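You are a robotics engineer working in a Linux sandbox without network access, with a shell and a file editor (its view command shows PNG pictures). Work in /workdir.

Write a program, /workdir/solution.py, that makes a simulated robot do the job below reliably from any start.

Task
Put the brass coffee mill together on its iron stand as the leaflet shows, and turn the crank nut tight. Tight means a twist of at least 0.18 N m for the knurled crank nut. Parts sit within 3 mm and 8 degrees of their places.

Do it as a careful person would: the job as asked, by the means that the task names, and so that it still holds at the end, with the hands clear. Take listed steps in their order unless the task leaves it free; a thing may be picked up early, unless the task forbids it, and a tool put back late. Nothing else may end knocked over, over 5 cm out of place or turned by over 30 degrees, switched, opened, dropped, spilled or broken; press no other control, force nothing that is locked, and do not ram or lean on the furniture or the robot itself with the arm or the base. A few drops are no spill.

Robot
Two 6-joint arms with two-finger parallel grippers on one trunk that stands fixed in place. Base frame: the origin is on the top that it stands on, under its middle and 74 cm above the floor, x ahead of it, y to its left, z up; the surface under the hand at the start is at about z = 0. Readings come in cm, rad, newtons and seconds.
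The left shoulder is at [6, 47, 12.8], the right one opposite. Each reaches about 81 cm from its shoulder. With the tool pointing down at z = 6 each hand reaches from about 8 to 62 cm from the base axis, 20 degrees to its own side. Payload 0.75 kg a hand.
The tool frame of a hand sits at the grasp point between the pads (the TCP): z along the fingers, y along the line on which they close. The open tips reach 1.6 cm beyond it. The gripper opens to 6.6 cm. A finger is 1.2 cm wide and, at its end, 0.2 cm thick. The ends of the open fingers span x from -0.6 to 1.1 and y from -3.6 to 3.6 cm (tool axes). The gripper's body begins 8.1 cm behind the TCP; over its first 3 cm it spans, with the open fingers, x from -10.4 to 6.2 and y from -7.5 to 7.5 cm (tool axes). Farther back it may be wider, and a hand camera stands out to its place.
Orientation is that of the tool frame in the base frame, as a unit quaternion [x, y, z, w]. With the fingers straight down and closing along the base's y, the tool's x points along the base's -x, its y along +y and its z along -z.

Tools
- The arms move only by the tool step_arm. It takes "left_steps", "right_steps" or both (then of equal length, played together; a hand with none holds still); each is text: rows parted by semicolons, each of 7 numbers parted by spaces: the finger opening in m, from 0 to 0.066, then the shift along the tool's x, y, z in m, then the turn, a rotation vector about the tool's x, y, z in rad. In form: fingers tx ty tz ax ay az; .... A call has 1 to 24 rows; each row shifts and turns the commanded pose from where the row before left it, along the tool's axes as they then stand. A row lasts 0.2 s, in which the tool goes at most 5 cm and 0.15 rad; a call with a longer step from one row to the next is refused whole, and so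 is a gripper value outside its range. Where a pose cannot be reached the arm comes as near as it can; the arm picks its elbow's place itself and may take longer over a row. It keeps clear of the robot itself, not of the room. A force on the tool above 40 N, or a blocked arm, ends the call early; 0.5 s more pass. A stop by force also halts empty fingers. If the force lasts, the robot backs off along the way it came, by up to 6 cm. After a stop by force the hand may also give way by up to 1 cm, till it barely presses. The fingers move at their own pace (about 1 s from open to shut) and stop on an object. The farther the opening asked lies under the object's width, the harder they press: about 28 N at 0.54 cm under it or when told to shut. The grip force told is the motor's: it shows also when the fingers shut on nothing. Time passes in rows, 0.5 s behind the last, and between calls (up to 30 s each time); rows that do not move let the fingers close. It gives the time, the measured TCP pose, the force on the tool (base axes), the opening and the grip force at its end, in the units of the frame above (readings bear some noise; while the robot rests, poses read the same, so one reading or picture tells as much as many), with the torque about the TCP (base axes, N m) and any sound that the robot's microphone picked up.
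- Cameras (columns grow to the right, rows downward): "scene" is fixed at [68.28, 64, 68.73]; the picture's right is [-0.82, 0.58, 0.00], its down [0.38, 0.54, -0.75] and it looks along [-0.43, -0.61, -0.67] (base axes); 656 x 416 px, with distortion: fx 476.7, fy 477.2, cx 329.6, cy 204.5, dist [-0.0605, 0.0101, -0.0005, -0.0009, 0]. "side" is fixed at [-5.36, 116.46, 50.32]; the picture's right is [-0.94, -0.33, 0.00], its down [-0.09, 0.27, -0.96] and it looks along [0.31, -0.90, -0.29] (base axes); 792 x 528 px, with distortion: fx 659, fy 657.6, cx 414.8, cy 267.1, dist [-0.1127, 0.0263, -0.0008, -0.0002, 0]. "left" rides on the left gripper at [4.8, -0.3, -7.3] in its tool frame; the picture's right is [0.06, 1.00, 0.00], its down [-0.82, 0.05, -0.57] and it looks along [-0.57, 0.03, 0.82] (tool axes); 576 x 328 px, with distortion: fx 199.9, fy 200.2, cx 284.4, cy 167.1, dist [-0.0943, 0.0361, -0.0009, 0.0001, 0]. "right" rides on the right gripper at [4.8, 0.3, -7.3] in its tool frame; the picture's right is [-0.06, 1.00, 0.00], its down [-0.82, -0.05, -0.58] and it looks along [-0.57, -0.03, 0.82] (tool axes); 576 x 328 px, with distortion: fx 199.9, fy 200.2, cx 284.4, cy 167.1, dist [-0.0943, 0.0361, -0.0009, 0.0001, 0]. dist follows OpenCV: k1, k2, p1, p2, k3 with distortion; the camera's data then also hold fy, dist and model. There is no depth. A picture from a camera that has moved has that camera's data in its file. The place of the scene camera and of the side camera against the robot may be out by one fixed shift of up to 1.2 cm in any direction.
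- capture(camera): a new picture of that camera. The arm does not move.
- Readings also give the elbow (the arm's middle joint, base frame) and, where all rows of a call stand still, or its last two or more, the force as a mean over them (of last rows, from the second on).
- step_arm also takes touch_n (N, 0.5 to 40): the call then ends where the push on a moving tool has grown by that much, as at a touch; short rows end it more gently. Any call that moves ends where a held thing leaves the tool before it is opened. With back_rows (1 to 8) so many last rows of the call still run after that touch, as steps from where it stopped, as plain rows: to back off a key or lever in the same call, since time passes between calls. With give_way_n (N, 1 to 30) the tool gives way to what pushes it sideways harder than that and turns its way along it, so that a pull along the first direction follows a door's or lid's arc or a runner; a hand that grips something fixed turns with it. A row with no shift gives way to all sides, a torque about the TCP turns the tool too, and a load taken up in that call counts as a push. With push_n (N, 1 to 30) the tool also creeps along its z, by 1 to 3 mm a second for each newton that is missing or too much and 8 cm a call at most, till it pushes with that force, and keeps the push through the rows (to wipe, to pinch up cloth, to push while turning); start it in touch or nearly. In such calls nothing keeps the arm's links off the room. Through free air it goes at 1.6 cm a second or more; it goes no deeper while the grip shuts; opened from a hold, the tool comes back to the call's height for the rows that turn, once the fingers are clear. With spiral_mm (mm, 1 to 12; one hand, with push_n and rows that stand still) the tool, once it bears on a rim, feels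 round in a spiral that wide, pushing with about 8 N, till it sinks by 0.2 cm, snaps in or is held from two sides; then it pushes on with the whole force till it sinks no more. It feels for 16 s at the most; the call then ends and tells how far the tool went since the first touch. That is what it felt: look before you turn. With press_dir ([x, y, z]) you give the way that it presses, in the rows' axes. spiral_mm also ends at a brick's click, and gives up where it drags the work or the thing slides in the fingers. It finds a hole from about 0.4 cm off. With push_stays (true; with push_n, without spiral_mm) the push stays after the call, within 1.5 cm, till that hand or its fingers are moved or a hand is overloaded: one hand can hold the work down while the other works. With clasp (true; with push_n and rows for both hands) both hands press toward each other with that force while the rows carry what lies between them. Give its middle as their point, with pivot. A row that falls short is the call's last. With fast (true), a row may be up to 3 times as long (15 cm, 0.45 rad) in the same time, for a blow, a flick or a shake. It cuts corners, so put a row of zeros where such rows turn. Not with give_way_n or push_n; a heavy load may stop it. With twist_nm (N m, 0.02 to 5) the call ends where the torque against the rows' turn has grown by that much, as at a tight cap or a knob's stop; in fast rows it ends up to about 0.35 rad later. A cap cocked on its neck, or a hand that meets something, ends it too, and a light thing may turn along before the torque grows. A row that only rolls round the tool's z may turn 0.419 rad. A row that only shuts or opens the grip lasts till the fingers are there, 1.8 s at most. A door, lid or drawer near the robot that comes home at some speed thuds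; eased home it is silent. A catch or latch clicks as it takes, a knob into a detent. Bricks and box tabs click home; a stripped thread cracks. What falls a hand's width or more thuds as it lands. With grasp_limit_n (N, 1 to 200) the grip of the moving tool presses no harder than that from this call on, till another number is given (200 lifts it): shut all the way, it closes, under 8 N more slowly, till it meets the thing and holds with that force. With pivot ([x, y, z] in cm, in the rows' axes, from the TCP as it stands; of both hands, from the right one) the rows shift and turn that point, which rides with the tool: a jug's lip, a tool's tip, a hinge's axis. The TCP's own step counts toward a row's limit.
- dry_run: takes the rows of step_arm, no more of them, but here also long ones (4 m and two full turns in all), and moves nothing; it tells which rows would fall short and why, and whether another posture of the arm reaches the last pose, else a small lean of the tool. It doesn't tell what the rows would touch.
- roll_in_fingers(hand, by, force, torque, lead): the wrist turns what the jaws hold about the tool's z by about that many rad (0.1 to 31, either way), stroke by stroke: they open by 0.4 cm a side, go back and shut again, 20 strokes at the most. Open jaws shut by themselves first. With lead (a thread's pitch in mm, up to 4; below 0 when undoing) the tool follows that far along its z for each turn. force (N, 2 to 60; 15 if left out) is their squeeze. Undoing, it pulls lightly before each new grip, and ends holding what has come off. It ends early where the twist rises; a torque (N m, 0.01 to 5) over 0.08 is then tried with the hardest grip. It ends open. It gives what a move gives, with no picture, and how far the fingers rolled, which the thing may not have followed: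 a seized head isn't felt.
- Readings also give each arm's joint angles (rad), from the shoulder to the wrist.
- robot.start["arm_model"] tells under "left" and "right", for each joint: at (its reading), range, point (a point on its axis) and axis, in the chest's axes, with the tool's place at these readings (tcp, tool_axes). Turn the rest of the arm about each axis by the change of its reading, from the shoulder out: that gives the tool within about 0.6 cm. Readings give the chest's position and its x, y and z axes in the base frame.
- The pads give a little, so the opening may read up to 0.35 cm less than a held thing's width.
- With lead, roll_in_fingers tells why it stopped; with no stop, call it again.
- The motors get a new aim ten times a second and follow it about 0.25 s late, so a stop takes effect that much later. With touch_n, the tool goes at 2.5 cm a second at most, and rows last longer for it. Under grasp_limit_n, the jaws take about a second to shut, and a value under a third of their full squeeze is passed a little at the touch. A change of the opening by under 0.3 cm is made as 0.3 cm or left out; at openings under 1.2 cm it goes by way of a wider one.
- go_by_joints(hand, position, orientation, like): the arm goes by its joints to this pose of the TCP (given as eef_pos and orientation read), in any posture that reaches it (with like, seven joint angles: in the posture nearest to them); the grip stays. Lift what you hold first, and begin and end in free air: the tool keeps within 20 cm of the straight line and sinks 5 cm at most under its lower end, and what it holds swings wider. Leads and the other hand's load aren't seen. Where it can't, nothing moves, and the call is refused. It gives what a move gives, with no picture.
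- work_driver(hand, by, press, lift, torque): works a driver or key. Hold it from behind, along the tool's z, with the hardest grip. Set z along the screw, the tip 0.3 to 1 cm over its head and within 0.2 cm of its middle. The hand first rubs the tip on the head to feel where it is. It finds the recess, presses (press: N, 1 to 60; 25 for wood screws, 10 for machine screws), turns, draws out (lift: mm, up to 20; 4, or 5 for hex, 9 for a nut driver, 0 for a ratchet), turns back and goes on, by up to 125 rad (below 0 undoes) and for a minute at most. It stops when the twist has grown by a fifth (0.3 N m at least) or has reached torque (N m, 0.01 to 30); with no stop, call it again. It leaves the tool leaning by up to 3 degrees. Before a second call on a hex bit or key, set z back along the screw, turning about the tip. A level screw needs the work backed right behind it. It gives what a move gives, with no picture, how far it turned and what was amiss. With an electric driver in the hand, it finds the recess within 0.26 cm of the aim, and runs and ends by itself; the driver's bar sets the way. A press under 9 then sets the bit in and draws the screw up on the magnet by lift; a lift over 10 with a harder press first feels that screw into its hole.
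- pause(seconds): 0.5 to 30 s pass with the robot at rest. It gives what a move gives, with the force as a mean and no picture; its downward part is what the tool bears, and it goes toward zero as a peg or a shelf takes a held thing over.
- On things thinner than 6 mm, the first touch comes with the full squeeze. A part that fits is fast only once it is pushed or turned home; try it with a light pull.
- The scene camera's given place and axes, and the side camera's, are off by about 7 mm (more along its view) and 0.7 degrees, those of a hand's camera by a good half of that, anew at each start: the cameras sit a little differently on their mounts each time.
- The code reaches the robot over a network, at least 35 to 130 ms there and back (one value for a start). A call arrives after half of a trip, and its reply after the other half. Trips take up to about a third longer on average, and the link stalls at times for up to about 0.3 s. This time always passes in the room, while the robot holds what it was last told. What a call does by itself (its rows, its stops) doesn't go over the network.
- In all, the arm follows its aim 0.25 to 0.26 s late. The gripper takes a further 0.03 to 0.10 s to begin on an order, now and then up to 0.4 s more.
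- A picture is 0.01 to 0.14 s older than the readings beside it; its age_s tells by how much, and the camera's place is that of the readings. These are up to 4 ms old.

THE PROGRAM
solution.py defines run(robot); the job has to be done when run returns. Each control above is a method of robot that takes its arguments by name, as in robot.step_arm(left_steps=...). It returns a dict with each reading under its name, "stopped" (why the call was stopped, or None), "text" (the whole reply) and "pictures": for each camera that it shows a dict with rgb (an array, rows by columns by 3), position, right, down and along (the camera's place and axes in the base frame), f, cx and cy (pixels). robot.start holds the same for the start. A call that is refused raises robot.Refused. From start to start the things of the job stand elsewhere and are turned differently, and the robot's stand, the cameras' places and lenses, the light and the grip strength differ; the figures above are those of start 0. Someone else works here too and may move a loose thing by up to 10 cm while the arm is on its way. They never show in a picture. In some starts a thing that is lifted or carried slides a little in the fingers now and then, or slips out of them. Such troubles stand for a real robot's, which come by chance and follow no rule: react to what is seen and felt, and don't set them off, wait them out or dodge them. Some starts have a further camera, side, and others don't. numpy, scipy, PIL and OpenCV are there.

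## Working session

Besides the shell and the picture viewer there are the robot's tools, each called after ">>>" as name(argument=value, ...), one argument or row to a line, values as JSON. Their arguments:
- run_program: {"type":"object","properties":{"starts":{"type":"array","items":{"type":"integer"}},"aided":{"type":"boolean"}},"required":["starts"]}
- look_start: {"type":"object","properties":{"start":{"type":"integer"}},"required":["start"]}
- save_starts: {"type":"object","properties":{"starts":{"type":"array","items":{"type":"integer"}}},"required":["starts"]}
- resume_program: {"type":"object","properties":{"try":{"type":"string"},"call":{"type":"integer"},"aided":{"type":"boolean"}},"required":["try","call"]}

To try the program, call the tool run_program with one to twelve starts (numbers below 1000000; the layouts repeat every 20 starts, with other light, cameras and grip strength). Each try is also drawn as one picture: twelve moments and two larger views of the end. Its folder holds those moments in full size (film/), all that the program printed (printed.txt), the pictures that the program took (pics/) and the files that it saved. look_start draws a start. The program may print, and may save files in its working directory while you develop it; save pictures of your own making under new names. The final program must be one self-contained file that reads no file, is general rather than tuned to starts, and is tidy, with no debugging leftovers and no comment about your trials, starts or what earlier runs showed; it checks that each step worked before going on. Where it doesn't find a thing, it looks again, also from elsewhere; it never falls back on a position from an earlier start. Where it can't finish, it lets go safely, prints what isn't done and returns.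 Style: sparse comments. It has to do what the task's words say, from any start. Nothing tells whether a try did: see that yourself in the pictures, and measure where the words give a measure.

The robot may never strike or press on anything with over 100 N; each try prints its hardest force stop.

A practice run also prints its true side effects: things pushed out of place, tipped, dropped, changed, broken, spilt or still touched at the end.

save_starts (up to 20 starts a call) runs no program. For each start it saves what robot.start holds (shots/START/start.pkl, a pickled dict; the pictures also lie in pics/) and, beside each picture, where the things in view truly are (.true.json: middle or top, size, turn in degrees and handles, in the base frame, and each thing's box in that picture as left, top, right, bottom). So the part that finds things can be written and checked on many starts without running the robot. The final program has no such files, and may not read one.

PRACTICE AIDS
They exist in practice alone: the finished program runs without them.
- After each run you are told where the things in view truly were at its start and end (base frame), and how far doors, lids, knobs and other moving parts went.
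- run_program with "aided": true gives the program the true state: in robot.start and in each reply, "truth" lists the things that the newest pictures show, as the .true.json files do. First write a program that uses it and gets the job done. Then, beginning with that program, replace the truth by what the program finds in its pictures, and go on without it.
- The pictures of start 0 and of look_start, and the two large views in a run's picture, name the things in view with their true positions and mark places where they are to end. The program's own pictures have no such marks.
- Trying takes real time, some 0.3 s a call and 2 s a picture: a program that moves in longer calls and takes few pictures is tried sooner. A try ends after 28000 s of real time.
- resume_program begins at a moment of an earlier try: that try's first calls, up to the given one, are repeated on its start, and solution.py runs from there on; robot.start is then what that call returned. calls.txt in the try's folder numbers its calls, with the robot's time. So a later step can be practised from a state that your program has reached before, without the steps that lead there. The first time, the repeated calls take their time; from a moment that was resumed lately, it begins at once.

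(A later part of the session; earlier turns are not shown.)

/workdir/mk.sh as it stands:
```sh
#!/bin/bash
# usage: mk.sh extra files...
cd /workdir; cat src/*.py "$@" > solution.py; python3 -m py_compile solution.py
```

```bash
cd /workdir; for k in 6 11 12 13 15 16; do echo "== $k"; grep -E "DROPPED|Setback|verdict|set down|released|TEXT|STOPPED|\] map|Giving" runs/033_start$k/printed.txt | cut -c1-210; done
```

```text
== 6
[24] map stand 0.90 e0.2, cup 0.79 e0.3, housing 0.69 e0.3, spindle 0.76 e0.1, ring 1.09 t19 e0.1, barrel 1.06 e0.2, bearing 0.87 t24 e0.3, cover 0.95 e0.1, crank 0.87 e0.2, nut 0.84 e0.1
Setback: the cup is not where it was
[29] map cup 0.27 e0.2
[32] map cup 0.63 e0.2
[45] set down cup tilt 70 lean 50 cost 12.0 [ 32.58 -27.1    4.39] [0.13 0.29 2.12 0.87 1.24 0.69]
[50] DROPPED cup | true [34.4, -27.8, 3.8] t90 y32
Setback: the cup has fallen
[52] map cup 0.52 t92 e0.4
[54] map cup 0.73 t91 e0.2
[60] verdict cup 349:t90,y-58(0.73) 318:t89,y122(0.67) 287:t87,y122(0.60) 281:t87,y122(0.60) 195:t92,y-58(0.80) | true [34.4, -27.8, 3.8] t90 y32
[71] set down cup tilt 0 lean 39 cost 1.9 [27.28 13.    3.6 ] [ 1.36  0.74  1.19 -0.61  0.72  0.97]
[86] released | true [27.0, 13.2, 3.6] t0 y170
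[93] verdict cup 476:t0,y80(0.76) 320:t179,y-68(0.78) 78:t120,y166(0.73) 75:t60,y-14(0.57) 63:t124,y-103(0.60) | true [27.0, 13.2, 3.6] t0 y170
[289] set down ring tilt 80 lean 49 cost 13.1 [27.35 17.    3.56] [ 1.45  0.89  1.01 -0.89  0.83 -1.82]
[294] DROPPED ring | true [26.3, 16.7, 3.4] t90 y123
Setback: the ring has fallen
[298] map ring 0.55 t92 e0.7
[300] map ring 0.75 t88 e0.4
[307] verdict ring 223:t90,y-148(0.82) 154:t86,y32(0.69) 29:t85,y158(0.49) 26:t35,y28(0.48) 25:t87,y-24(0.45) | true [26.3, 16.7, 3.4] t90 y123
[318] set down ring tilt 0 lean 40 cost 3.0 [27.28 13.    2.4 ] [-1.29  0.2   2.2   1.04  0.71 -1.96]
[330] released | true [27.4, 12.6, 2.4] t0 y-178
[337] verdict ring 290:t0,y35(0.83) 195:t176,y44(0.75) 57:t102,y30(0.52) 55:t82,y-147(0.46) 52:t103,y35(0.52) | true [27.4, 12.6, 2.4] t0 y-178
[583] set down cover tilt 65 lean 50 cost 10.7 [30.28 12.95  3.87] [0.96 0.94 0.92 0.92 1.06 1.56]
[588] DROPPED cover | true [28.9, 15.1, 2.1] t0 y78
Setback: the cover has fallen
[592] map cover 0.50 e0.3
[594] map cover 0.79 e0.3
[601] verdict cover 236:t0,y43(0.83) 123:t176,y43(0.65) 121:t179,y41(0.64) 103:t176,y-10(0.63) 90:t104,y37(0.75) | true [28.9, 15.1, 2.1] t0 y78
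== 11
[24] map stand 0.94 e0.3, cup 0.55 e0.4, housing 0.29 e1.3, spindle 0.59 e0.3, ring 0.63 t22 e0.5, barrel 0.68 e0.3, bearing 0.68 t30 e0.4, cover 0.78 t24 e0.4, crank 0.75 e0.3, nut 0.87 e0.2
[26] map cup 0.68 e0.5, housing 0.41 e1.3, spindle 0.62 e0.4
[28] map housing 0.60 e0.4
[91] set down housing tilt 60 lean 50 cost 10.7 [16.   26.    3.66] [-1.78  0.16  2.37  0.73  1.28  0.54]
[95] DROPPED housing | true [18.0, 26.8, 2.5] t0 y-177
Setback: the housing has fallen
[97] map housing 0.35 e0.3
[99] map housing 0.36 e0.3
[101] map housing 0.52 e0.2
[103] map housing 0.76 e0.2
[110] verdict housing 325:t1,y93(0.75) | true [18.0, 26.8, 2.5] t0 y-177
[314] set down barrel tilt 75 lean 50 cost 11.6 [16.   18.    4.58] [-0.89  0.51  1.71 -0.47  1.68 -0.44]
[318] DROPPED barrel | true [17.3, 17.2, 3.8] t90 y74
Setback: the barrel has fallen
[320] map barrel 0.48 t90 e0.2
[322] map barrel 0.72 t90 e0.2
[328] verdict barrel 343:t90,y-16(0.72) 268:t90,y-16(0.76) 232:t90,y-16(0.72) 187:t90,y164(0.73) 136:t88,y164(0.54) | true [17.3, 17.2, 3.8] t90 y74
[338] set down barrel tilt 0 lean 45 cost 3.2 [25.  14.   4.7] [-1.43  0.19  2.19  1.07  0.89 -2.06]
[350] released | true [25.4, 13.8, 4.7] t0 y106
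[357] verdict barrel 365:t0,y91(0.74) 336:t1,y91(0.74) 308:t0,y86(0.74) 180:t180,y-89(0.73) 169:t179,y-90(0.73) | true [25.4, 13.8, 4.7] t0 y106
[600] set down crank tilt 50 lean 51 cost 43.8 [ 16.   -14.     2.65] [ 0.77  0.32  2.19  0.84  1.2  -1.11]
[605] DROPPED crank | true [13.2, -13.6, 2.2] t90 y63
Setback: the crank has fallen
[607] map crank MISSING
[609] map crank 0.37 t92 e0.4
[611] map crank 0.37 t92 e0.4
[613] map crank 0.50 t92 e0.5
[616] map crank 0.66 t91 e0.5
[624] verdict crank 193:t89,y153(0.72) | true [13.2, -13.6, 2.2] t90 y63
[641] set down crank tilt 90 lean 21 cost 13.4 [ 16.   -14.     2.26] [ 1.51  0.08  2.25 -0.45  0.55  0.92]
[652] released | true [16.0, -14.3, 2.2] t90 y140
[659] verdict crank 209:t90,y-131(0.72) | true [16.0, -14.3, 2.2] t90 y140
[674] set down crank tilt 5 lean 51 cost 3.7 [25.   22.    2.29] [ 1.17  1.05  0.74  0.59  0.64 -0.88]
[688] released | true [25.6, 21.9, 2.9] t0 y-2
[697] verdict crank 252:t3,y18(0.77) | true [25.6, 21.9, 2.9] t0 y-2
== 12
[24] map stand 0.93 e0.3, cup 0.94 e0.4, housing 0.92 e0.5, spindle 0.71 e0.5, ring 1.07 e0.2, barrel 0.83 e0.4, bearing 1.18 e0.6, cover 0.97 e0.2, crank 0.82 e0.4, nut 0.88 e0.4
Setback: the cup is not where it was
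[30] map cup 0.55 e0.3
[33] map cup 0.70 e0.3
[181] set down spindle tilt 80 lean 48 cost 14.2 [18.92 21.65  3.59] [ 1.45  0.93  0.94 -0.57  0.57 -2.38]
[186] DROPPED spindle | true [18.3, 20.9, 2.1] t95 y151
Setback: the spindle has fallen
[190] map spindle 0.59 t96 e0.5
[197] verdict spindle 215:t96,y-118(0.75) 29:t98,y-177(0.51) | true [18.3, 20.9, 2.1] t95 y151
[411] set down bearing tilt 70 lean 50 cost 10.5 [18.71  9.66  3.87] [-0.89  0.64  1.5  -0.68  1.59 -0.66]
[415] DROPPED bearing | true [16.2, 10.5, 2.6] t0 y117
Setback: the bearing has fallen
[417] map bearing 0.66 e0.3
[425] verdict bearing 334:t0,y127(0.73) | true [16.2, 10.5, 2.6] t0 y117
[598] set down nut tilt 60 lean 50 cost 9.9 [27.71  9.5   2.67] [ 1.46  0.98  0.9  -0.9   1.32 -1.41]
[603] DROPPED nut | true [30.8, 9.1, 2.1] t0 y-46
Setback: the nut has fallen
[607] map nut 0.49 t91 e0.5
[609] map nut 0.69 t100 e0.7
[616] verdict nut 104:t3,y115(0.83) 81:t177,y-14(0.68) 62:t177,y-111(0.66) 61:t175,y-67(0.67) 60:t70,y-118(0.67) | true [30.8, 9.1, 2.1] t0 y-46
== 13
[24] map stand 0.95 e1.5, cup 1.12 e1.2, housing 1.01 e0.9, spindle 0.91 e2.0, ring 0.96 t23 e1.3, barrel 1.04 e1.4, bearing 0.97 e1.4, cover 0.99 e1.6, crank 0.42 e1.8, nut 0.41 e2.0
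[26] map crank 0.42 e1.8, nut 0.81 e1.6
[28] map crank 0.67 e1.6
[38] set down cup tilt 70 lean 50 cost 10.9 [28.79  4.84  4.38] [ 1.32  0.45  1.82 -1.36  0.53 -1.28]
[42] DROPPED cup | true [26.1, 3.1, 3.8] t90 y130
Setback: the cup has fallen
[46] map cup 0.55 t90 e1.1
[48] map cup 0.55 t90 e1.2
[51] map cup 0.83 t90 e1.1
[58] verdict cup 346:t90,y-139(0.80) 314:t90,y-139(0.80) 310:t90,y41(0.66) 280:t90,y41(0.66) 174:t33,y132(0.55) | true [26.1, 3.1, 3.8] t90 y130
[71] set down cup tilt 0 lean 41 cost 1.8 [28.79  4.84  3.6 ] [-1.35  0.38  1.87  0.94  0.73 -1.71]
[83] released | true [28.3, 3.9, 3.6] t0 y-109
[90] verdict cup 437:t0,y164(0.77) 290:t180,y-32(0.73) 102:t86,y-152(0.47) 76:t94,y28(0.43) 50:t111,y-106(0.54) | true [28.3, 3.9, 3.6] t0 y-109
[195]   STOPPED stopped in row 4 (left hand): the held thing left the tool
Setback: the housing has fallen
[200] map housing 0.34 e0.9
[203] map housing 0.35 e0.9
[205] map housing 0.35 e0.9
[207] map housing 0.54 e0.9
[214] verdict housing 321:t0,y93(0.72) 32:t171,y36(0.50) | true [29.6, 12.8, 2.5] t0 y-92
[415] set down ring tilt 80 lean 48 cost 11.9 [28.72  8.84  3.56] [ 1.44  0.93  0.93 -0.88  1.38 -1.36]
[419] DROPPED ring | true [27.6, 8.2, 3.4] t90 y88
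Setback: the ring has fallen
[421] map ring 0.54 t91 e1.3
[424] map ring 0.68 t91 e1.3
[431] verdict ring 229:t90,y178(0.79) 228:t90,y179(0.80) 227:t91,y178(0.79) 168:t90,y178(0.79) 168:t93,y0(0.70) | true [27.6, 8.2, 3.4] t90 y88
[443] set down ring tilt 0 lean 40 cost 1.9 [28.79  4.84  2.4 ] [-1.36  0.44  1.81  0.9   0.82 -1.79]
[455] released | true [28.3, 4.0, 2.4] t0 y-114
[462] verdict ring 286:t0,y115(0.82) 189:t176,y-175(0.73) 60:t113,y-140(0.53) 46:t106,y-62(0.54) 44:t69,y54(0.51) | true [28.3, 4.0, 2.4] t0 y-114
[720] set down cover tilt 64 lean 50 cost 10.1 [28.72  8.84  3.87] [ 1.44  0.94  0.93 -0.92  1.38 -1.54]
[725] DROPPED cover | true [31.2, 8.0, 2.1] t0 y130
Setback: the cover has fallen
[727] map cover 0.50 e1.0
[730] map cover 0.74 e1.0
[737] verdict cover 218:t0,y88(0.78) 111:t176,y-59(0.60) 93:t77,y33(0.67) 91:t79,y33(0.65) 89:t174,y-96(0.61) | true [31.2, 8.0, 2.1] t0 y130
== 15
[24] map stand 0.95 e0.3, cup 0.97 e0.1, housing 1.09 e0.1, spindle 1.05 e0.4, ring 1.10 t19 e0.2, barrel 1.00 e0.1, bearing 1.18 e0.2, cover 1.12 e0.4, crank 0.49 e0.5, nut 0.95 e0.2
[26] map crank 0.82 e0.4
[68] set down housing tilt 70 lean 50 cost 9.9 [28.    6.    3.77] [-0.76  0.71  1.37 -0.76  1.5  -0.93]
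[72] DROPPED housing | true [25.8, 5.1, 2.5] t0 y-12
Setback: the housing has fallen
[75] map housing 0.42 e0.2
[78] map housing 0.62 e0.2
[85] verdict housing 397:t0,y179(0.78) 197:t10,y-155(0.56) 67:t78,y31(0.50) 63:t178,y-120(0.46) 58:t104,y-145(0.48) | true [25.8, 5.1, 2.5] t0 y-12
[205]   STOPPED stopped in row 5 (left hand): the held thing left the tool
Setback: the ring has fallen
[210] map ring 0.49 e0.4
[213] map ring 0.73 e0.3
[221] verdict ring 324:t0,y126(0.84) 192:t176,y-70(0.73) 143:t12,y-167(0.67) 114:t167,y10(0.64) 61:t111,y2(0.54) | true [19.1, -1.8, 1.2] t0 y-160
[302] set down barrel tilt 80 lean 45 cost 11.1 [28.    6.    4.32] [-0.8   0.82  1.09 -0.6   1.72 -0.88]
[306] DROPPED barrel | true [29.2, 6.1, 3.8] t90 y-81
Setback: the barrel has fallen
[308] map barrel 0.31 t92 e1.4
[310] map barrel 0.31 t92 e1.4
[312] map barrel 0.49 t83 e0.4
[315] map barrel 0.49 t83 e0.4
[318] map barrel 0.49 t83 e0.4
[320] map barrel 0.77 t85 e0.2
[328] verdict barrel 397:t90,y9(0.84) 323:t90,y9(0.84) 317:t90,y9(0.84) 247:t90,y-171(0.84) 224:t89,y10(0.73) | true [29.2, 6.1, 3.8] t90 y-81
[340] set down barrel tilt 0 lean 42 cost 2.1 [28.   6.   4.7] [-0.83  0.34  1.91 -0.96  0.8   1.81]
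[353] released | true [28.0, 5.5, 4.7] t0 y145
[360] verdict barrel 450:t1,y-138(0.82) 371:t0,y168(0.82) 215:t180,y-142(0.81) 193:t179,y41(0.81) 35:t90,y-43(0.46) | true [28.0, 5.5, 4.7] t0 y145
[518]   STOPPED stopped in row 8 (right hand): the held thing left the tool
[518]   TEXT ['heard: thud']
Setback: the cover has fallen
[522] map cover 0.51 e0.4
[524] map cover 0.78 e0.4
[532] verdict cover 242:t1,y29(0.83) 133:t178,y92(0.64) 127:t177,y28(0.63) 125:t176,y3(0.63) 122:t179,y-10(0.63) | true [33.2, -21.0, 2.1] t0 y-58
[606] set down crank tilt 50 lean 52 cost 42.2 [ 28.   -22.     2.65] [ 0.33  0.41  2.    0.72  1.46 -1.27]
[610] DROPPED crank | true [24.1, -22.5, 2.2] t90 y56
Setback: the crank has fallen
[612] map crank 0.44 t92 e0.5
[614] map crank 0.76 t90 e0.4
[621] verdict crank 84:t90,y145(0.68) | true [24.1, -22.5, 2.2] t90 y56
[633] set down crank tilt 0 lean 45 cost 2.3 [28.  22.   2.2] [-0.59  0.55  1.67 -0.25  1.66 -0.3 ]
[645] released | true [27.5, 22.0, 2.9] t0 y75
[652] verdict crank 276:t0,y-63(0.79) 20:t99,y-10(0.41) | true [27.5, 22.0, 2.9] t0 y75
== 16
[24] map stand 0.96 e0.6, cup 1.08 e0.4, housing 0.98 e0.5, spindle 1.03 e0.8, ring 0.78 e0.6, barrel 1.16 e0.7, bearing 1.16 e0.6, cover 0.42 t20 e0.9, crank 0.72 e0.6, nut 0.93 e0.6
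[26] map cover 0.61 t20 e0.8
[142] set down spindle tilt 80 lean 47 cost 13.2 [18.5  16.5   3.59] [1.21 0.87 1.07 0.82 0.86 1.8 ]
[146] DROPPED spindle | true [19.1, 15.2, 2.1] t95 y-129
Setback: the spindle has fallen
[150] map spindle 0.57 t96 e0.6
[152] map spindle 0.80 t95 e0.5
[159] verdict spindle 263:t96,y-57(0.75) 197:t94,y-58(0.73) | true [19.1, 15.2, 2.1] t95 y-129
Setback: the ring is not where it was
[230] map ring 0.53 e0.7
[232] map ring 0.53 e0.7
[234] map ring 0.53 e0.7
[236] map ring 0.53 e0.7
[370] set down bearing tilt 70 lean 50 cost 10.2 [21.5   8.5   3.87] [-0.88  0.72  1.33 -0.66  1.72 -0.73]
[374] DROPPED bearing | true [18.2, 8.1, 2.6] t0 y-49
Setback: the bearing has fallen
[376] map bearing 0.69 e0.6
[383] verdict bearing 347:t1,y-160(0.76) | true [18.2, 8.1, 2.6] t0 y-49
[605] set down nut tilt 70 lean 50 cost 10.2 [21.5   8.5   2.65] [-0.92  0.78  1.26 -0.61  1.77 -0.66]
[609] DROPPED nut | true [20.8, 3.7, 2.4] t90 y-91
Setback: the nut has fallen
[611] map nut 0.33 e10.3
[613] map nut 0.58 t86 e0.6
[619] verdict nut 89:t89,y-0(0.64) 69:t90,y179(0.62) 57:t61,y24(0.78) 49:t98,y177(0.57) 38:t129,y-35(0.65) | true [20.8, 3.7, 2.4] t90 y-91
[630] set down nut tilt 5 lean 41 cost 2.4 [33.5  -3.5   2.18] [-0.92  0.57  1.58 -0.91  0.56  1.33]
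[643] released | true [33.3, -4.3, 2.1] t0 y-115
[650] verdict nut 107:t2,y-108(0.83) 75:t177,y-58(0.63) 64:t176,y-62(0.62) 56:t103,y-46(0.62) 54:t97,y-48(0.57) | true [33.3, -4.3, 2.1] t0 y-115
```

```bash
cd /workdir && ./mk.sh dev/devlib.py; rm -rf dev/src_034; cp -r src dev/src_034
```

```text
(no output)
```

>>> run_program(
  starts=[22,27,30,37,38,39,20,23,34,31,33,36],
  aided=true,
)

```text
start 22: the program ran to its end; ended at 874 s after 836 calls; force stops 0; side effects: none; picture: runs/034_start22/film.png
truly, at the start (base frame, cm): iron mill stand middle [34.0, -8.0, 3.0], turned -90.0 degrees; brass grounds cup middle [34.1, 7.4, 3.6], turned -51.0 degrees; brass burr housing middle [29.0, 15.0, 2.5], turned -90.0 degrees; steel burr spindle middle [44.0, -21.0, 8.4], turned -90.0 degrees; steel ring burr middle [21.1, -1.4, 2.1], turned 142.0 degrees; engraved hopper barrel middle [46.7, 0.5, 4.7], turned -47.0 degrees; spoked spindle bearing middle [40.6, 23.2, 2.2], turned 6.0 degrees; domed mill cover middle [29.0, -31.0, 2.1], turned -90.0 degrees; brass mill crank middle [42.2, -28.4, 2.9], turned 65.0 degrees; knurled crank nut middle [47.3, -6.0, 2.1], turned -174.0 degrees; white prep board middle [37.0, -8.0, 1.3], turned -90.0 degrees; coffee mill leaflet middle [62.8, -8.0, 13.3], turned -90.0 degrees; oblong dish middle [36.0, -51.0, 1.0], turned -90.0 degrees; olive soap middle [44.0, -51.0, 1.4], turned -90.0 degrees; checked napkin middle [62.3, -50.9, 2.9], its own corners [[64.6, -51.9, 0.1], [60.4, -63.5, 0.1], [66.9, -53.1, 0.8], [61.5, -37.6, 0.1]], 17% lying open
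truly, at the end (base frame, cm): iron mill stand middle [34.0, -8.0, 3.0], turned -90.0 degrees; brass grounds cup middle [34.1, -8.0, 5.0], turned -60.0 degrees; brass burr housing middle [34.1, -8.1, 7.9], turned -92.0 degrees; steel burr spindle middle [34.1, -8.0, 13.6], turned -30.0 degrees; steel ring burr middle [34.1, -8.0, 9.4], turned 66.0 degrees; engraved hopper barrel middle [34.1, -7.9, 12.7], turned -52.0 degrees; spoked spindle bearing middle [34.0, -8.0, 17.0], turned -122.0 degrees; domed mill cover middle [34.0, -8.0, 17.5], turned -76.0 degrees; brass mill crank middle [30.6, -6.8, 20.2], turned 161.0 degrees; knurled crank nut middle [34.0, -8.0, 20.5], turned 52.0 degrees; oblong dish middle [36.0, -51.0, 1.0], turned -90.0 degrees; olive soap middle [44.0, -51.0, 1.4], turned -90.0 degrees; white prep board middle [37.0, -8.0, 1.3], turned -90.0 degrees
ist 0.14 friction 0.09 proof 0.00 2.48 
[721] nut [34.37 -7.86 19.53] 0.74 [-0.   -0.03 -0.04] 2.48 | n-c 98 cr 160 t1 [33.7, -7.6, 20.5]
[727] nut [34.36 -7.81 19.49] 0.76 [ 0.04  0.08 -0.04] 2.33 | n-c 99 cr 160 t2 [33.7, -7.5, 20.5]
[734] press -50:0.09 -57:0.06 -64:0.05 -71:0.02 -79:0.06 -86:0.04 -94:0.05 2.33 [0.04 0.07 0.55]
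[735] stroke 49 total 2504 twist 0.09 friction 0.09 proof 0.00 2.33 
[740] nut [34.26 -7.8  19.45] 0.72 [-0.01 -0.13  0.03] 2.34 | n-c 48 cr 163 t1 [33.7, -7.7, 20.5]
[741] stroke 120 total 2624 twist 0.13 friction 0.09 proof 0.00 2.34 
[751] nut [34.38 -7.89 19.42] 0.73 [-0.08  0.04 -0.03] 2.34 | n-c -64 cr 158 t1 [33.8, -7.6, 20.5]
[760] press -81:0.13 -87:0.16 -92:0.15 -97:0.17 -102:0.16 -107:0.16 -112:0.17 -116:0.16 -120:0.26 2.34 [-0.03 -0.09  0.48]
[761] stroke 39 total 2669 twist 0.26 friction 0.09 proof 0.00 2.34 
[769] nut [34.45 -7.95 19.47] 0.72 [-0.06 -0.05 -0.12] 2.33 | n-c -106 cr 161 t1 [33.7, -7.8, 20.5]
[774] press -75:0.26 -78:0.32 -81:0.44 -84:0.41 -87:0.48 2.35 [ 0.15 -0.22  0.37]
[775] stroke 6 total 2715 twist 0.48 friction 0.09 proof 0.34 2.33 LIMIT
[784] nut [34.47 -7.92 19.46] 0.75 [-0.04 -0.04 -0.09] 2.33 | n-c -111 cr 162 t1 [33.8, -7.7, 20.5]
[788] press -75:0.19 -79:0.30 -82:0.40 -85:0.52 2.35 [ 0.06 -0.34  0.42]
[789] stroke 4 total 2761 twist 0.52 friction 0.09 proof 0.68 2.34 LIMIT
[793] nut [34.55 -8.   19.45] 0.74 [ 0.1   0.03 -0.12] 2.33 | n-c -110 cr 161 t1 [33.9, -7.7, 20.5]
[797] press -75:0.21 -79:0.29 -82:0.41 -84:0.49 2.35 [ 0.2  -0.19  0.4 ]
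[798] stroke 4 total 2807 twist 0.49 friction 0.09 proof 1.02 2.33 LIMIT
[802] CHECKPOINT check t 832 cpu 57
[806] offsets {'stand': [0.0, 0.0, 0.0], 'cup': [0.1, -0.2, 1.2], 'housing': [-0.6, -0.2, 0.6], 'barrel': [-0.8, 1.2, 0.1], 'bearing': [-1.2, 1.2, 0.5], 'cover': [-1.4, 1.0, 1.1], 'nut': [-2.0, 1.0, 1.1]} | cup 0,0 hou 0,1 bar 0,2 bea -1,2 cov -1,2 nut -1,2
[809] sight nut [-0.18  0.16 -0.05] tilt 1 score 0.69 like 0.29
[817] nut [34.36 -7.87 19.45] 0.75 [ 0.05 -0.04  0.03] 2.5 | n-c -110 cr 162 t1 [33.8, -7.7, 20.5]
[834] offsets {'stand': [0.0, 0.0, 0.0], 'cup': [0.3, -0.5, 1.6], 'housing': [0.2, -2.1, -0.4], 'barrel': [0.1, -0.4, 0.2], 'bearing': [-0.3, -0.6, 0.5], 'cover': [-0.8, -0.5, 1.1], 'nut': [-1.0, -0.7, 1.1]} | cup 1,0 hou 1,-1 bar 1,1 bea 0,0 cov 0,0 nut 0,0
[834] CHECKPOINT end t 866 cpu 59
The mill is put together and its nut is tight.
END calls 836 pics 179 cpu 59 sta[34.0, -8.0, 3.0] cov[34.0, -8.0, 17.5] nut[34.0, -8.0, 20.5]

start 27: the program ran to its end; ended at 1067 s after 1016 calls; force stops 0; side effects: none; picture: runs/034_start27/film.png
truly, at the start (base frame, cm): iron mill stand middle [34.0, -8.0, 3.0], turned -90.0 degrees; brass grounds cup middle [34.5, 21.9, 3.6], turned -81.0 degrees; brass burr housing middle [29.0, 15.0, 2.5], turned -90.0 degrees; steel burr spindle middle [44.0, -21.0, 8.4], turned -90.0 degrees; steel ring burr middle [24.2, -13.3, 2.4], turned -9.0 degrees; engraved hopper barrel middle [42.4, 12.1, 4.7], turned 176.0 degrees; spoked spindle bearing middle [44.1, 20.3, 2.6], turned -73.0 degrees; domed mill cover middle [32.8, -24.2, 2.1], turned -83.0 degrees; brass mill crank middle [43.7, -11.4, 2.9], turned 89.0 degrees; knurled crank nut middle [38.5, 1.2, 2.1], turned -104.0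 degrees; white prep board middle [37.0, -8.0, 1.3], turned -90.0 degrees; coffee mill leaflet middle [63.3, -8.4, 13.3], turned -90.0 degrees; oblong dish middle [36.0, -51.0, 1.0], turned -90.0 degrees; olive soap middle [44.0, -51.0, 1.4], turned -90.0 degrees
truly, at the end (base frame, cm): iron mill stand middle [34.0, -8.0, 3.0], turned -90.0 degrees; brass grounds cup middle [34.0, -8.1, 5.0], turned -94.0 degrees; brass burr housing middle [34.0, -8.2, 7.9], turned -118.0 degrees; steel burr spindle middle [34.1, -8.1, 13.6], turned 68.0 degrees; steel ring burr middle [34.1, -8.1, 9.4], turned -51.0 degrees; engraved hopper barrel middle [34.0, -8.1, 12.7], turned 161.0 degrees; spoked spindle bearing middle [34.0, -8.1, 17.0], turned -62.0 degrees; domed mill cover middle [34.0, -8.2, 17.5], turned -63.0 degrees; brass mill crank middle [30.5, -7.5, 20.2], turned 170.0 degrees; knurled crank nut middle [34.0, -8.1, 20.5], turned -147.0 degrees; oblong dish middle [36.0, -51.0, 1.0], turned -90.0 degrees; olive soap middle [44.0, -51.0, 1.4], turned -90.0 degrees; white prep board middle [37.0, -8.0, 1.3], turned -90.0 degrees
2.31 | n-c -97 cr 164 t0 [34.0, -8.1, 20.5]
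[914] stroke 112 total 2458 twist 0.07 friction 0.10 proof 0.00 2.31 
[918] nut [34.01 -7.67 19.71] 0.65 [ 0.06  0.1  -0.24] 2.48 | n-c 154 cr 163 t1 [33.9, -8.1, 20.5]
[919]   STOPPED stopped in row 12 (right hand): the torque grew by the amount asked
[919] stroke 89 total 2547 twist 0.14 friction 0.10 proof 0.00 2.31 
[925] nut [34.03 -7.68 19.74] 0.63 [ 0.01 -0.08 -0.06] 2.31 | n-c 86 cr 163 t1 [33.9, -8.2, 20.5]
[937] press -59:0.17 -64:0.18 -68:0.18 -73:0.20 -77:0.22 -80:0.19 -85:0.18 -89:0.25 -92:0.22 -96:0.17 -100:0.24 -103:0.24 2.31 [ 0.01 -0.31  0.48]
[938] stroke 45 total 2593 twist 0.25 friction 0.10 proof 0.00 2.31 
[940] post off [1.03 0.1  0.01]
[945] nut [34.04 -7.73 19.73] 0.65 [ 0.05 -0.09  0.06] 2.38 | n-c 47 cr 164 t1 [33.9, -8.2, 20.5]
[953] nut [34.04 -7.8  19.69] 0.64 [ 0.06 -0.01  0.05] 2.41 | n-c 47 cr 165 t1 [33.9, -8.1, 20.5]
[961] nut [34.07 -7.75 19.7 ] 0.65 [ 0.03  0.03 -0.02] 2.48 | n-c 48 cr 165 t1 [33.9, -8.1, 20.5]
[968] nut [34.07 -7.72 19.72] 0.63 [ 0.08  0.04 -0.09] 2.41 | n-c 48 cr 165 t1 [33.9, -8.1, 20.5]
[977] press -58:0.40/2.41 -61:0.43/2.45 -64:0.41/2.45 -68:0.34/2.48 -70:0.36/2.48 -73:0.31/2.48 -76:0.20/2.48 -80:0.11/2.48 -87:0.01 2.35 [ 0.34 -0.11  0.41]
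[978] stroke 34 total 2639 twist 0.43 friction 0.10 proof 0.00 2.35 
[984] nut [34.04 -7.72 19.74] 0.64 [0.02 0.11 0.1 ] 2.31 | n-c 44 cr 171 t1 [34.0, -8.0, 20.5]
[987] press -48:0.11 -53:0.42 -56:0.52 2.35 [ 0.18 -0.1   0.59]
[988] stroke 2 total 2685 twist 0.52 friction 0.10 proof 0.34 2.31 LIMIT
[996] nut [34.08 -7.67 19.71] 0.67 [-0.02  0.02 -0.07] 2.31 | n-c 44 cr 171 t0 [34.0, -8.1, 20.5]
[998] press -48:0.01 -55:0.48 2.35 [ 0.06 -0.22  0.43]
[999] stroke 2 total 2730 twist 0.48 friction 0.10 proof 0.68 2.31 LIMIT
[1003] nut [34.1  -7.7  19.73] 0.68 [ 0.04  0.02 -0.03] 2.31 | n-c 44 cr 166 t0 [34.0, -8.1, 20.5]
[1005] press -54:0.39 -57:0.45 2.35 [ 0.13 -0.21  0.53]
[1006] stroke -2 total 2776 twist 0.45 friction 0.10 proof 1.02 2.31 LIMIT
[1010] CHECKPOINT check t 1054 cpu 60
[1014] offsets {'stand': [0.0, 0.0, 0.0], 'cup': [0.2, -0.1, 1.0], 'housing': [0.3, -1.0, 2.5], 'barrel': [0.1, -0.4, 0.8], 'bearing': [-0.1, -0.6, 1.0], 'cover': [-0.4, -0.9, 1.5], 'nut': [-0.6, -0.4, 1.6]} | cup 0,-1 hou 0,-2 bar 0,-1 bea 0,-1 cov 0,-2 nut 0,-1
[1014] CHECKPOINT end t 1060 cpu 61
The mill is put together and its nut is tight.
END calls 1016 pics 196 cpu 61 sta[34.0, -8.0, 3.0] cov[34.0, -8.2, 17.5] nut[34.0, -8.1, 20.5]

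start 30: the program ran to its end; ended at 945 s after 878 calls; force stops 0; side effects: none; picture: runs/034_start30/film.png
truly, at the start (base frame, cm): iron mill stand middle [24.0, -8.0, 3.0], turned -90.0 degrees; brass grounds cup middle [20.8, 5.3, 3.6], turned -76.0 degrees; brass burr housing middle [19.0, 15.0, 2.5], turned -90.0 degrees; steel burr spindle middle [34.0, -21.0, 8.4], turned -90.0 degrees; steel ring burr middle [11.1, -9.6, 2.1], turned 102.0 degrees; engraved hopper barrel middle [30.7, 4.6, 4.7], turned 134.0 degrees; spoked spindle bearing middle [39.7, 18.6, 2.6], turned -36.0 degrees; domed mill cover middle [19.0, -31.0, 2.1], turned -90.0 degrees; brass mill crank middle [27.1, -21.1, 2.9], turned -42.0 degrees; knurled crank nut middle [24.8, -29.3, 2.1], turned 93.0 degrees; coffee mill leaflet middle [53.1, -9.4, 13.3], turned -89.0 degrees; white prep board middle [27.0, -8.0, 1.3], turned -90.0 degrees; olive soap middle [34.0, -51.0, 1.4], turned -90.0 degrees; oblong dish middle [26.0, -51.0, 1.0], turned -90.0 degrees; checked napkin middle [52.3, -50.9, 2.9], its own corners [[54.6, -51.9, 0.1], [50.4, -63.5, 0.1], [56.9, -53.1, 0.8], [51.5, -37.6, 0.1]], 17% lying open
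truly, at the end (base frame, cm): iron mill stand middle [24.0, -8.0, 3.0], turned -90.0 degrees; brass grounds cup middle [24.1, -8.1, 5.0], turned -92.0 degrees; brass burr housing middle [24.0, -8.1, 7.9], turned -104.0 degrees; steel burr spindle middle [24.0, -8.1, 13.7], turned 152.0 degrees; steel ring burr middle [24.0, -8.1, 9.4], turned -177.0 degrees; engraved hopper barrel middle [24.0, -8.0, 12.7], turned 106.0 degrees; spoked spindle bearing middle [24.0, -8.1, 17.0], turned -83.0 degrees; domed mill cover middle [23.9, -8.1, 17.5], turned -66.0 degrees; brass mill crank middle [20.5, -7.0, 20.2], turned 163.0 degrees; knurled crank nut middle [23.9, -8.0, 20.5], turned 178.0 degrees; oblong dish middle [26.0, -51.0, 1.0], turned -90.0 degrees; olive soap middle [34.0, -51.0, 1.4], turned -90.0 degrees; white prep board middle [27.0, -8.0, 1.3], turned -90.0 degrees; checked napkin middle [52.3, -50.9, 2.9], its own corners [[54.6, -51.9, 0.1], [50.4, -63.5, 0.1], [56.9, -53.1, 0.8], [51.5, -37.6, 0.1]], 17% lying open
 0.61]
[771] stroke 50 total 2442 twist 0.05 friction 0.09 proof 0.00 2.32 
[776] nut [24.58 -8.36 19.6 ] 0.72 [0.03 0.1  0.11] 2.32 | n-c 178 cr 160 t0 [23.8, -8.1, 20.5]
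[777] stroke 144 total 2585 twist 0.15 friction 0.09 proof 0.00 2.32 
[783] nut [24.72 -8.45 19.66] 0.67 [ 0.11 -0.04  0.09] 2.32 | n-c 41 cr 153 t1 [23.8, -8.2, 20.5]
[790] press -81:0.19 -85:0.21 -89:0.20 -93:0.19 -97:0.21 -100:0.38 -103:0.46 2.35 [ 0.17 -0.19  0.6 ]
[791] stroke 17 total 2631 twist 0.46 friction 0.09 proof 0.34 2.32 LIMIT
[796] nut [24.76 -8.45 19.62] 0.65 [-0.02  0.1   0.09] 2.46 | n-c 16 cr 162 t1 [23.9, -8.0, 20.5]
[803] nut [24.75 -8.41 19.61] 0.68 [ 0.04  0.05 -0.11] 2.46 | n-c 16 cr 162 t0 [23.9, -8.1, 20.5]
[808] nut [24.69 -8.41 19.63] 0.65 [0.06 0.06 0.12] 2.3 | n-c 16 cr 162 t1 [23.9, -8.1, 20.5]
[811] press -51:0.02 -58:0.39 -61:0.46 2.32 [-0.02 -0.07  0.71]
[812] stroke 5 total 2677 twist 0.46 friction 0.09 proof 0.68 2.32 LIMIT
[819] nut [24.75 -8.38 19.64] 0.66 [0.03 0.03 0.07] 2.3 | n-c 15 cr 156 t1 [23.9, -8.1, 20.5]
[821] press -58:0.36 -61:0.45 2.32 [ 0.03 -0.01  0.63]
[822] stroke -2 total 2723 twist 0.45 friction 0.09 proof 1.02 2.32 LIMIT
[826] CHECKPOINT check t 883 cpu 86
[830] offsets {'stand': [0.0, 0.0, 0.0], 'cup': [0.1, -0.8, 1.8], 'housing': [-0.1, -1.4, 2.7], 'barrel': [-1.0, -0.5, 0.6], 'bearing': [-0.9, -1.1, 0.6], 'cover': [-1.3, -1.6, 1.2], 'nut': [-1.4, -0.8, 1.5]} | cup 0,-1 hou 0,-1 bar -1,-1 bea -1,-1 cov -1,-2 nut -1,-1
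[833] sight nut [-0.08 -0.01 -0.03] tilt 0 score 0.57 like 0.17
[839] nut [24.67 -8.3  19.58] 0.65 [ 0.03  0.08 -0.22] 2.3 | n-c 14 cr 163 t1 [23.9, -8.1, 20.5]
[853] offsets {'stand': [0.0, 0.0, 0.0], 'cup': [0.2, -0.8, 1.5], 'housing': [-0.0, -1.2, 2.7], 'barrel': [-0.7, -0.5, 0.5], 'bearing': [-0.9, -1.0, 0.7], 'cover': [-1.4, -1.2, 1.1], 'nut': [-1.4, -0.7, 1.4]} | cup 0,-1 hou 0,-1 bar 0,0 bea -1,-1 cov -1,-2 nut -1,-1
[856] sight nut [ 0.05  0.02 -0.05] tilt 1 score 0.65 like 0.25
[863] nut [24.68 -8.22 19.58] 0.67 [-0.03  0.03 -0.2 ] 2.3 | n-c 15 cr 163 t1 [23.8, -8.0, 20.5]
[876] offsets {'stand': [0.0, 0.0, 0.0], 'cup': [0.5, -0.6, 1.8], 'housing': [0.2, -1.2, 2.8], 'barrel': [-0.5, -0.4, 0.3], 'bearing': [-0.6, -0.9, 0.7], 'cover': [-1.0, -1.1, 1.8], 'nut': [-1.1, -0.5, 1.4]} | cup 1,-1 hou 0,-1 bar 0,0 bea 0,-1 cov -1,-1 nut -1,0
[876] CHECKPOINT end t 938 cpu 88
The mill is put together and its nut is tight.
END calls 878 pics 205 cpu 88 sta[24.0, -8.0, 3.0] cov[23.9, -8.1, 17.5] nut[23.9, -8.0, 20.5]

start 37: the program ran to its end; ended at 1031 s after 922 calls; force stops 0; side effects: none; picture: runs/034_start37/film.png
truly, at the start (base frame, cm): iron mill stand middle [29.0, 2.0, 3.0], turned -90.0 degrees; brass grounds cup middle [32.5, 31.2, 3.6], turned -180.0 degrees; brass burr housing middle [24.0, 25.0, 2.5], turned -90.0 degrees; steel burr spindle middle [39.0, -11.0, 8.4], turned -90.0 degrees; steel ring burr middle [18.0, -2.2, 2.4], turned -150.0 degrees; engraved hopper barrel middle [40.2, 11.1, 4.7], turned -54.0 degrees; spoked spindle bearing middle [44.6, 28.1, 2.6], turned 111.0 degrees; domed mill cover middle [26.7, -21.1, 2.1], turned 139.0 degrees; brass mill crank middle [43.0, 1.4, 2.9], turned 61.0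 degrees; knurled crank nut middle [45.6, -10.2, 2.1], turned -177.0 degrees; white prep board middle [32.0, 2.0, 1.3], turned -90.0 degrees; coffee mill leaflet middle [58.1, -0.1, 13.3], turned -90.0 degrees; olive soap middle [39.0, -41.0, 1.4], turned -90.0 degrees; oblong dish middle [31.0, -41.0, 1.0], turned -90.0 degrees
truly, at the end (base frame, cm): iron mill stand middle [29.0, 2.0, 3.0], turned -90.0 degrees; brass grounds cup middle [29.1, 2.0, 5.0], turned 136.0 degrees; brass burr housing middle [29.1, 2.1, 7.9], turned -122.0 degrees; steel burr spindle middle [29.1, 2.1, 13.6], turned 37.0 degrees; steel ring burr middle [29.1, 2.2, 9.4], turned -155.0 degrees; engraved hopper barrel middle [29.1, 2.2, 12.7], turned -70.0 degrees; spoked spindle bearing middle [29.1, 2.1, 17.0], turned 86.0 degrees; domed mill cover middle [29.1, 2.2, 17.4], turned 130.0 degrees; brass mill crank middle [26.7, -0.6, 20.2], turned -131.0 degrees; knurled crank nut middle [29.1, 2.1, 20.5], turned 108.0 degrees; oblong dish middle [31.0, -41.0, 1.0], turned -90.0 degrees; olive soap middle [39.0, -41.0, 1.4], turned -90.0 degrees; checked napkin middle [57.3, -40.9, 2.9], its own corners [[59.6, -41.9, 0.1], [55.4, -53.5, 0.1], [61.9, -43.1, 0.8], [56.5, -27.6, 0.1]], 17% lying open; white prep board middle [32.0, 2.0, 1.3], turned -90.0 degrees
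05  0.46]
[783] stroke 47 total 2440 twist 0.09 friction 0.08 proof 0.24 2.5 
[794] nut [29.11  2.17 19.61] 0.74 [-0.07 -0.06 -0.06] 2.5 | n-c 28 cr -127 t0 [29.1, 2.1, 20.5]
[802] nut [29.05  2.19 19.6 ] 0.76 [-0.01 -0.03  0.14] 2.43 | n-c 28 cr -127 t0 [29.0, 2.1, 20.5]
[810] nut [29.14  2.09 19.54] 0.73 [0.07 0.06 0.  ] 2.34 | n-c 28 cr -124 t0 [29.0, 2.1, 20.5]
[818] press 74:0.05 67:0.10 61:0.09 54:0.10 48:0.04 40:0.11 34:0.10 31:0.10 2.3 [0.26 0.04 0.54]
[819] stroke 47 total 2488 twist 0.11 friction 0.08 proof 0.14 2.3 
[830] nut [29.12  2.12 19.56] 0.71 [0.08 0.   0.11] 2.3 | n-c -13 cr -128 t0 [29.1, 2.1, 20.5]
[838] press 72:0.12 66:0.12 60:0.12 54:0.13 48:0.09 42:0.07 35:0.09 28:0.07 2.3 [ 0.14 -0.11  0.73]
[839] stroke 48 total 2536 twist 0.13 friction 0.08 proof 0.04 2.3 
[846] nut [29.13  2.12 19.55] 0.73 [ 0.03  0.01 -0.05] 2.3 | n-c -60 cr -129 t0 [29.0, 2.1, 20.5]
[856] press 69:0.14 63:0.12 57:0.13 52:0.19 47:0.14 42:0.19 38:0.19 34:0.17 29:0.17 25:0.19 2.3 [0.22 0.09 0.55]
[857] stroke 45 total 2582 twist 0.19 friction 0.08 proof 0.00 2.3 
[864] nut [29.14  2.12 19.57] 0.71 [-0.11 -0.04 -0.25] 2.3 | n-c -104 cr -130 t0 [29.1, 2.1, 20.5]
[872] press 69:0.19 64:0.18 60:0.15 55:0.29 52:0.35 49:0.38 46:0.44 44:0.47 2.34 [ 0.07 -0.04  0.41]
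[873] stroke 20 total 2628 twist 0.47 friction 0.08 proof 0.34 2.34 LIMIT
[881] nut [29.17  2.12 19.56] 0.72 [-0.07  0.07 -0.03] 2.5 | n-c -119 cr -132 t0 [29.1, 2.1, 20.5]
[887] nut [29.11  2.17 19.59] 0.72 [-0.03 -0.01  0.  ] 2.46 | n-c -119 cr -132 t0 [29.1, 2.1, 20.5]
[891] nut [29.06  2.17 19.58] 0.72 [ 0.04  0.06 -0.07] 2.3 | n-c -119 cr -130 t0 [29.0, 2.2, 20.5]
[896] press 99:0.26 97:0.28 94:0.44 91:0.42 88:0.47 2.34 [0.37 0.06 0.42]
[897] stroke 6 total 2674 twist 0.47 friction 0.08 proof 0.68 2.34 LIMIT
[906] nut [29.05  2.21 19.6 ] 0.73 [-0.04 -0.02  0.41] 2.34 | n-c -120 cr -130 t1 [29.0, 2.2, 20.5]
[910] press 99:0.28 96:0.36 93:0.39 90:0.47 2.34 [ 0.22 -0.09  0.94]
[911] stroke 4 total 2719 twist 0.47 friction 0.08 proof 1.02 2.34 LIMIT
[915] CHECKPOINT check t 1016 cpu 80
[920] offsets {'stand': [0.0, 0.0, 0.0], 'cup': [0.3, 0.5, 1.9], 'housing': [0.4, -0.0, 1.0], 'barrel': [-0.2, 1.2, 0.1], 'bearing': [-0.3, 1.0, 0.4], 'cover': [-0.1, 1.0, 0.7], 'nut': [-0.7, 0.4, 0.8]} | cup 1,0 hou 1,1 bar 1,2 bea 1,1 cov 1,2 nut 1,1
[920] CHECKPOINT end t 1024 cpu 81
The mill is put together and its nut is tight.
END calls 922 pics 189 cpu 81 sta[29.0, 2.0, 3.0] cov[29.1, 2.2, 17.4] nut[29.1, 2.1, 20.5]

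start 38: the program ran to its end; ended at 904 s after 877 calls; force stops 0; side effects: none; picture: runs/034_start38/film.png
truly, at the start (base frame, cm): iron mill stand middle [29.0, -3.0, 3.0], turned -90.0 degrees; brass grounds cup middle [15.7, 7.9, 3.2], turned -59.0 degrees; brass burr housing middle [24.0, 20.0, 2.5], turned -90.0 degrees; steel burr spindle middle [39.0, -16.0, 8.4], turned -90.0 degrees; steel ring burr middle [17.2, -8.1, 2.4], turned 26.0 degrees; engraved hopper barrel middle [33.8, 11.1, 4.7], turned 169.0 degrees; spoked spindle bearing middle [40.9, 25.2, 2.6], turned 78.0 degrees; domed mill cover middle [28.8, -25.1, 2.1], turned 78.0 degrees; brass mill crank middle [38.3, -23.5, 2.9], turned 137.0 degrees; knurled crank nut middle [41.2, -0.9, 2.1], turned 115.0 degrees; white prep board middle [32.0, -3.0, 1.3], turned -90.0 degrees; coffee mill leaflet middle [57.8, -3.0, 13.3], turned -90.0 degrees
truly, at the end (base frame, cm): iron mill stand middle [29.0, -3.0, 3.0], turned -90.0 degrees; brass grounds cup middle [29.0, -3.1, 5.0], turned -2.0 degrees; brass burr housing middle [29.0, -3.2, 7.9], turned -126.0 degrees; steel burr spindle middle [29.0, -3.1, 13.6], turned 165.0 degrees; steel ring burr middle [28.9, -3.1, 9.4], turned 16.0 degrees; engraved hopper barrel middle [28.9, -3.1, 12.7], turned -178.0 degrees; spoked spindle bearing middle [29.0, -3.1, 17.0], turned 33.0 degrees; domed mill cover middle [29.0, -3.0, 17.4], turned 83.0 degrees; brass mill crank middle [25.4, -2.8, 20.2], turned 176.0 degrees; knurled crank nut middle [28.9, -3.1, 20.5], turned 148.0 degrees; oblong dish middle [31.0, -46.0, 1.0], turned -90.0 degrees; olive soap middle [39.0, -46.0, 1.4], turned -90.0 degrees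; white prep board middle [32.0, -3.0, 1.3], turned -90.0 degrees; checked napkin middle [57.3, -45.9, 2.9], its own corners [[59.7, -46.9, 0.1], [55.4, -58.5, 0.1], [61.9, -48.1, 0.8], [56.5, -32.6, 0.1]], 17% lying open
 [28.53 -3.45 19.82] 0.62 [0.04 0.03 0.17] 2.33 | n-c 134 cr 170 t1 [28.6, -3.1, 20.5]
[786] stroke 111 total 2442 twist 0.10 friction 0.10 proof 0.00 2.33 
[793] nut [28.52 -3.41 19.78] 0.59 [-0.13 -0.06 -0.07] 2.5 | n-c 21 cr 172 t1 [28.5, -3.0, 20.5]
[794]   STOPPED stopped in row 9 (right hand): the torque grew by the amount asked
[794] stroke 66 total 2508 twist 0.14 friction 0.10 proof 0.00 2.33 
[800] nut [28.56 -3.56 19.87] 0.58 [-0.03 -0.05 -0.12] 2.33 | n-c -21 cr 169 t1 [28.6, -3.1, 20.5]
[806] press -80:0.18 -85:0.26 -88:0.33 -90:0.39 -93:0.44 -96:0.53 2.35 [ 0.03 -0.4   0.4 ]
[807] stroke 9 total 2553 twist 0.53 friction 0.10 proof 0.34 2.33 LIMIT
[809] post off [ 1.18 -0.08  0.01]
[814] nut [28.66 -3.7  19.85] 0.59 [-0.07  0.04 -0.09] 2.33 | n-c -28 cr 175 t1 [28.7, -3.2, 20.5]
[817] press -81:0.31 -84:0.41 -86:0.51 2.35 [ 0.01 -0.23  0.5 ]
[818] stroke -0 total 2599 twist 0.51 friction 0.10 proof 0.68 2.33 LIMIT
[825] nut [28.78 -3.75 19.79] 0.57 [-0.03 -0.04 -0.19] 2.33 | n-c -29 cr 177 t1 [28.7, -3.3, 20.5]
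[827] press -81:0.07 -87:0.50 2.35 [ 0.05 -0.28  0.3 ]
[828] stroke 1 total 2645 twist 0.50 friction 0.10 proof 1.02 2.33 LIMIT
[832] CHECKPOINT check t 850 cpu 63
[836] offsets {'stand': [0.0, 0.0, 0.0], 'cup': [0.0, -0.5, 0.6], 'housing': [-0.6, -1.5, 2.2], 'barrel': [-1.4, -1.3, 0.9], 'bearing': [-1.7, -2.0, 1.1], 'cover': [-1.7, -1.9, 1.6], 'nut': [-2.4, -2.3, 1.9]} | cup 0,-1 hou 0,-2 bar -1,-1 bea -2,-3 cov -1,-2 nut -2,-3
[839] sight nut [-0.16  0.18 -0.2 ] tilt 0 score 0.55 like 0.15
[843] nut [28.7  -3.63 19.71] 0.59 [ 0.08 -0.02  0.06] 2.5 | n-c -28 cr 176 t1 [28.8, -3.3, 20.5]
[858] offsets {'stand': [0.0, 0.0, 0.0], 'cup': [0.2, -0.5, 0.5], 'housing': [-0.5, -1.6, 2.5], 'barrel': [-1.4, -1.4, 1.0], 'bearing': [-1.1, -1.3, 1.1], 'cover': [-0.7, -0.9, 1.3], 'nut': [-1.4, -1.6, 1.9]} | cup 0,-1 hou 0,-2 bar -1,-1 bea 0,-1 cov 0,-1 nut -1,-1
[861] sight nut [0.08 0.13 0.3 ] tilt 0 score 0.55 like 0.15
[869] nut [28.75 -3.57 19.83] 0.57 [0.11 0.1  0.16] 2.5 | n-c -28 cr 176 t1 [28.9, -3.1, 20.5]
[875] offsets {'stand': [0.0, 0.0, 0.0], 'cup': [0.3, -0.8, 1.0], 'housing': [-0.5, -1.6, 2.2], 'barrel': [-1.4, -1.5, 1.0], 'bearing': [-1.1, -1.1, 1.1], 'cover': [-0.8, -0.5, 1.6], 'nut': [-1.6, -1.3, 2.0]} | cup 0,-1 hou 0,-2 bar -1,-1 bea 0,-1 cov 0,0 nut -1,-1
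[875] CHECKPOINT end t 897 cpu 66
The mill is put together and its nut is tight.
END calls 877 pics 193 cpu 66 sta[29.0, -3.0, 3.0] cov[29.0, -3.0, 17.4] nut[28.9, -3.1, 20.5]

start 39: the program ran to its end; ended at 908 s after 897 calls; force stops 0; side effects: none; picture: runs/034_start39/film.png
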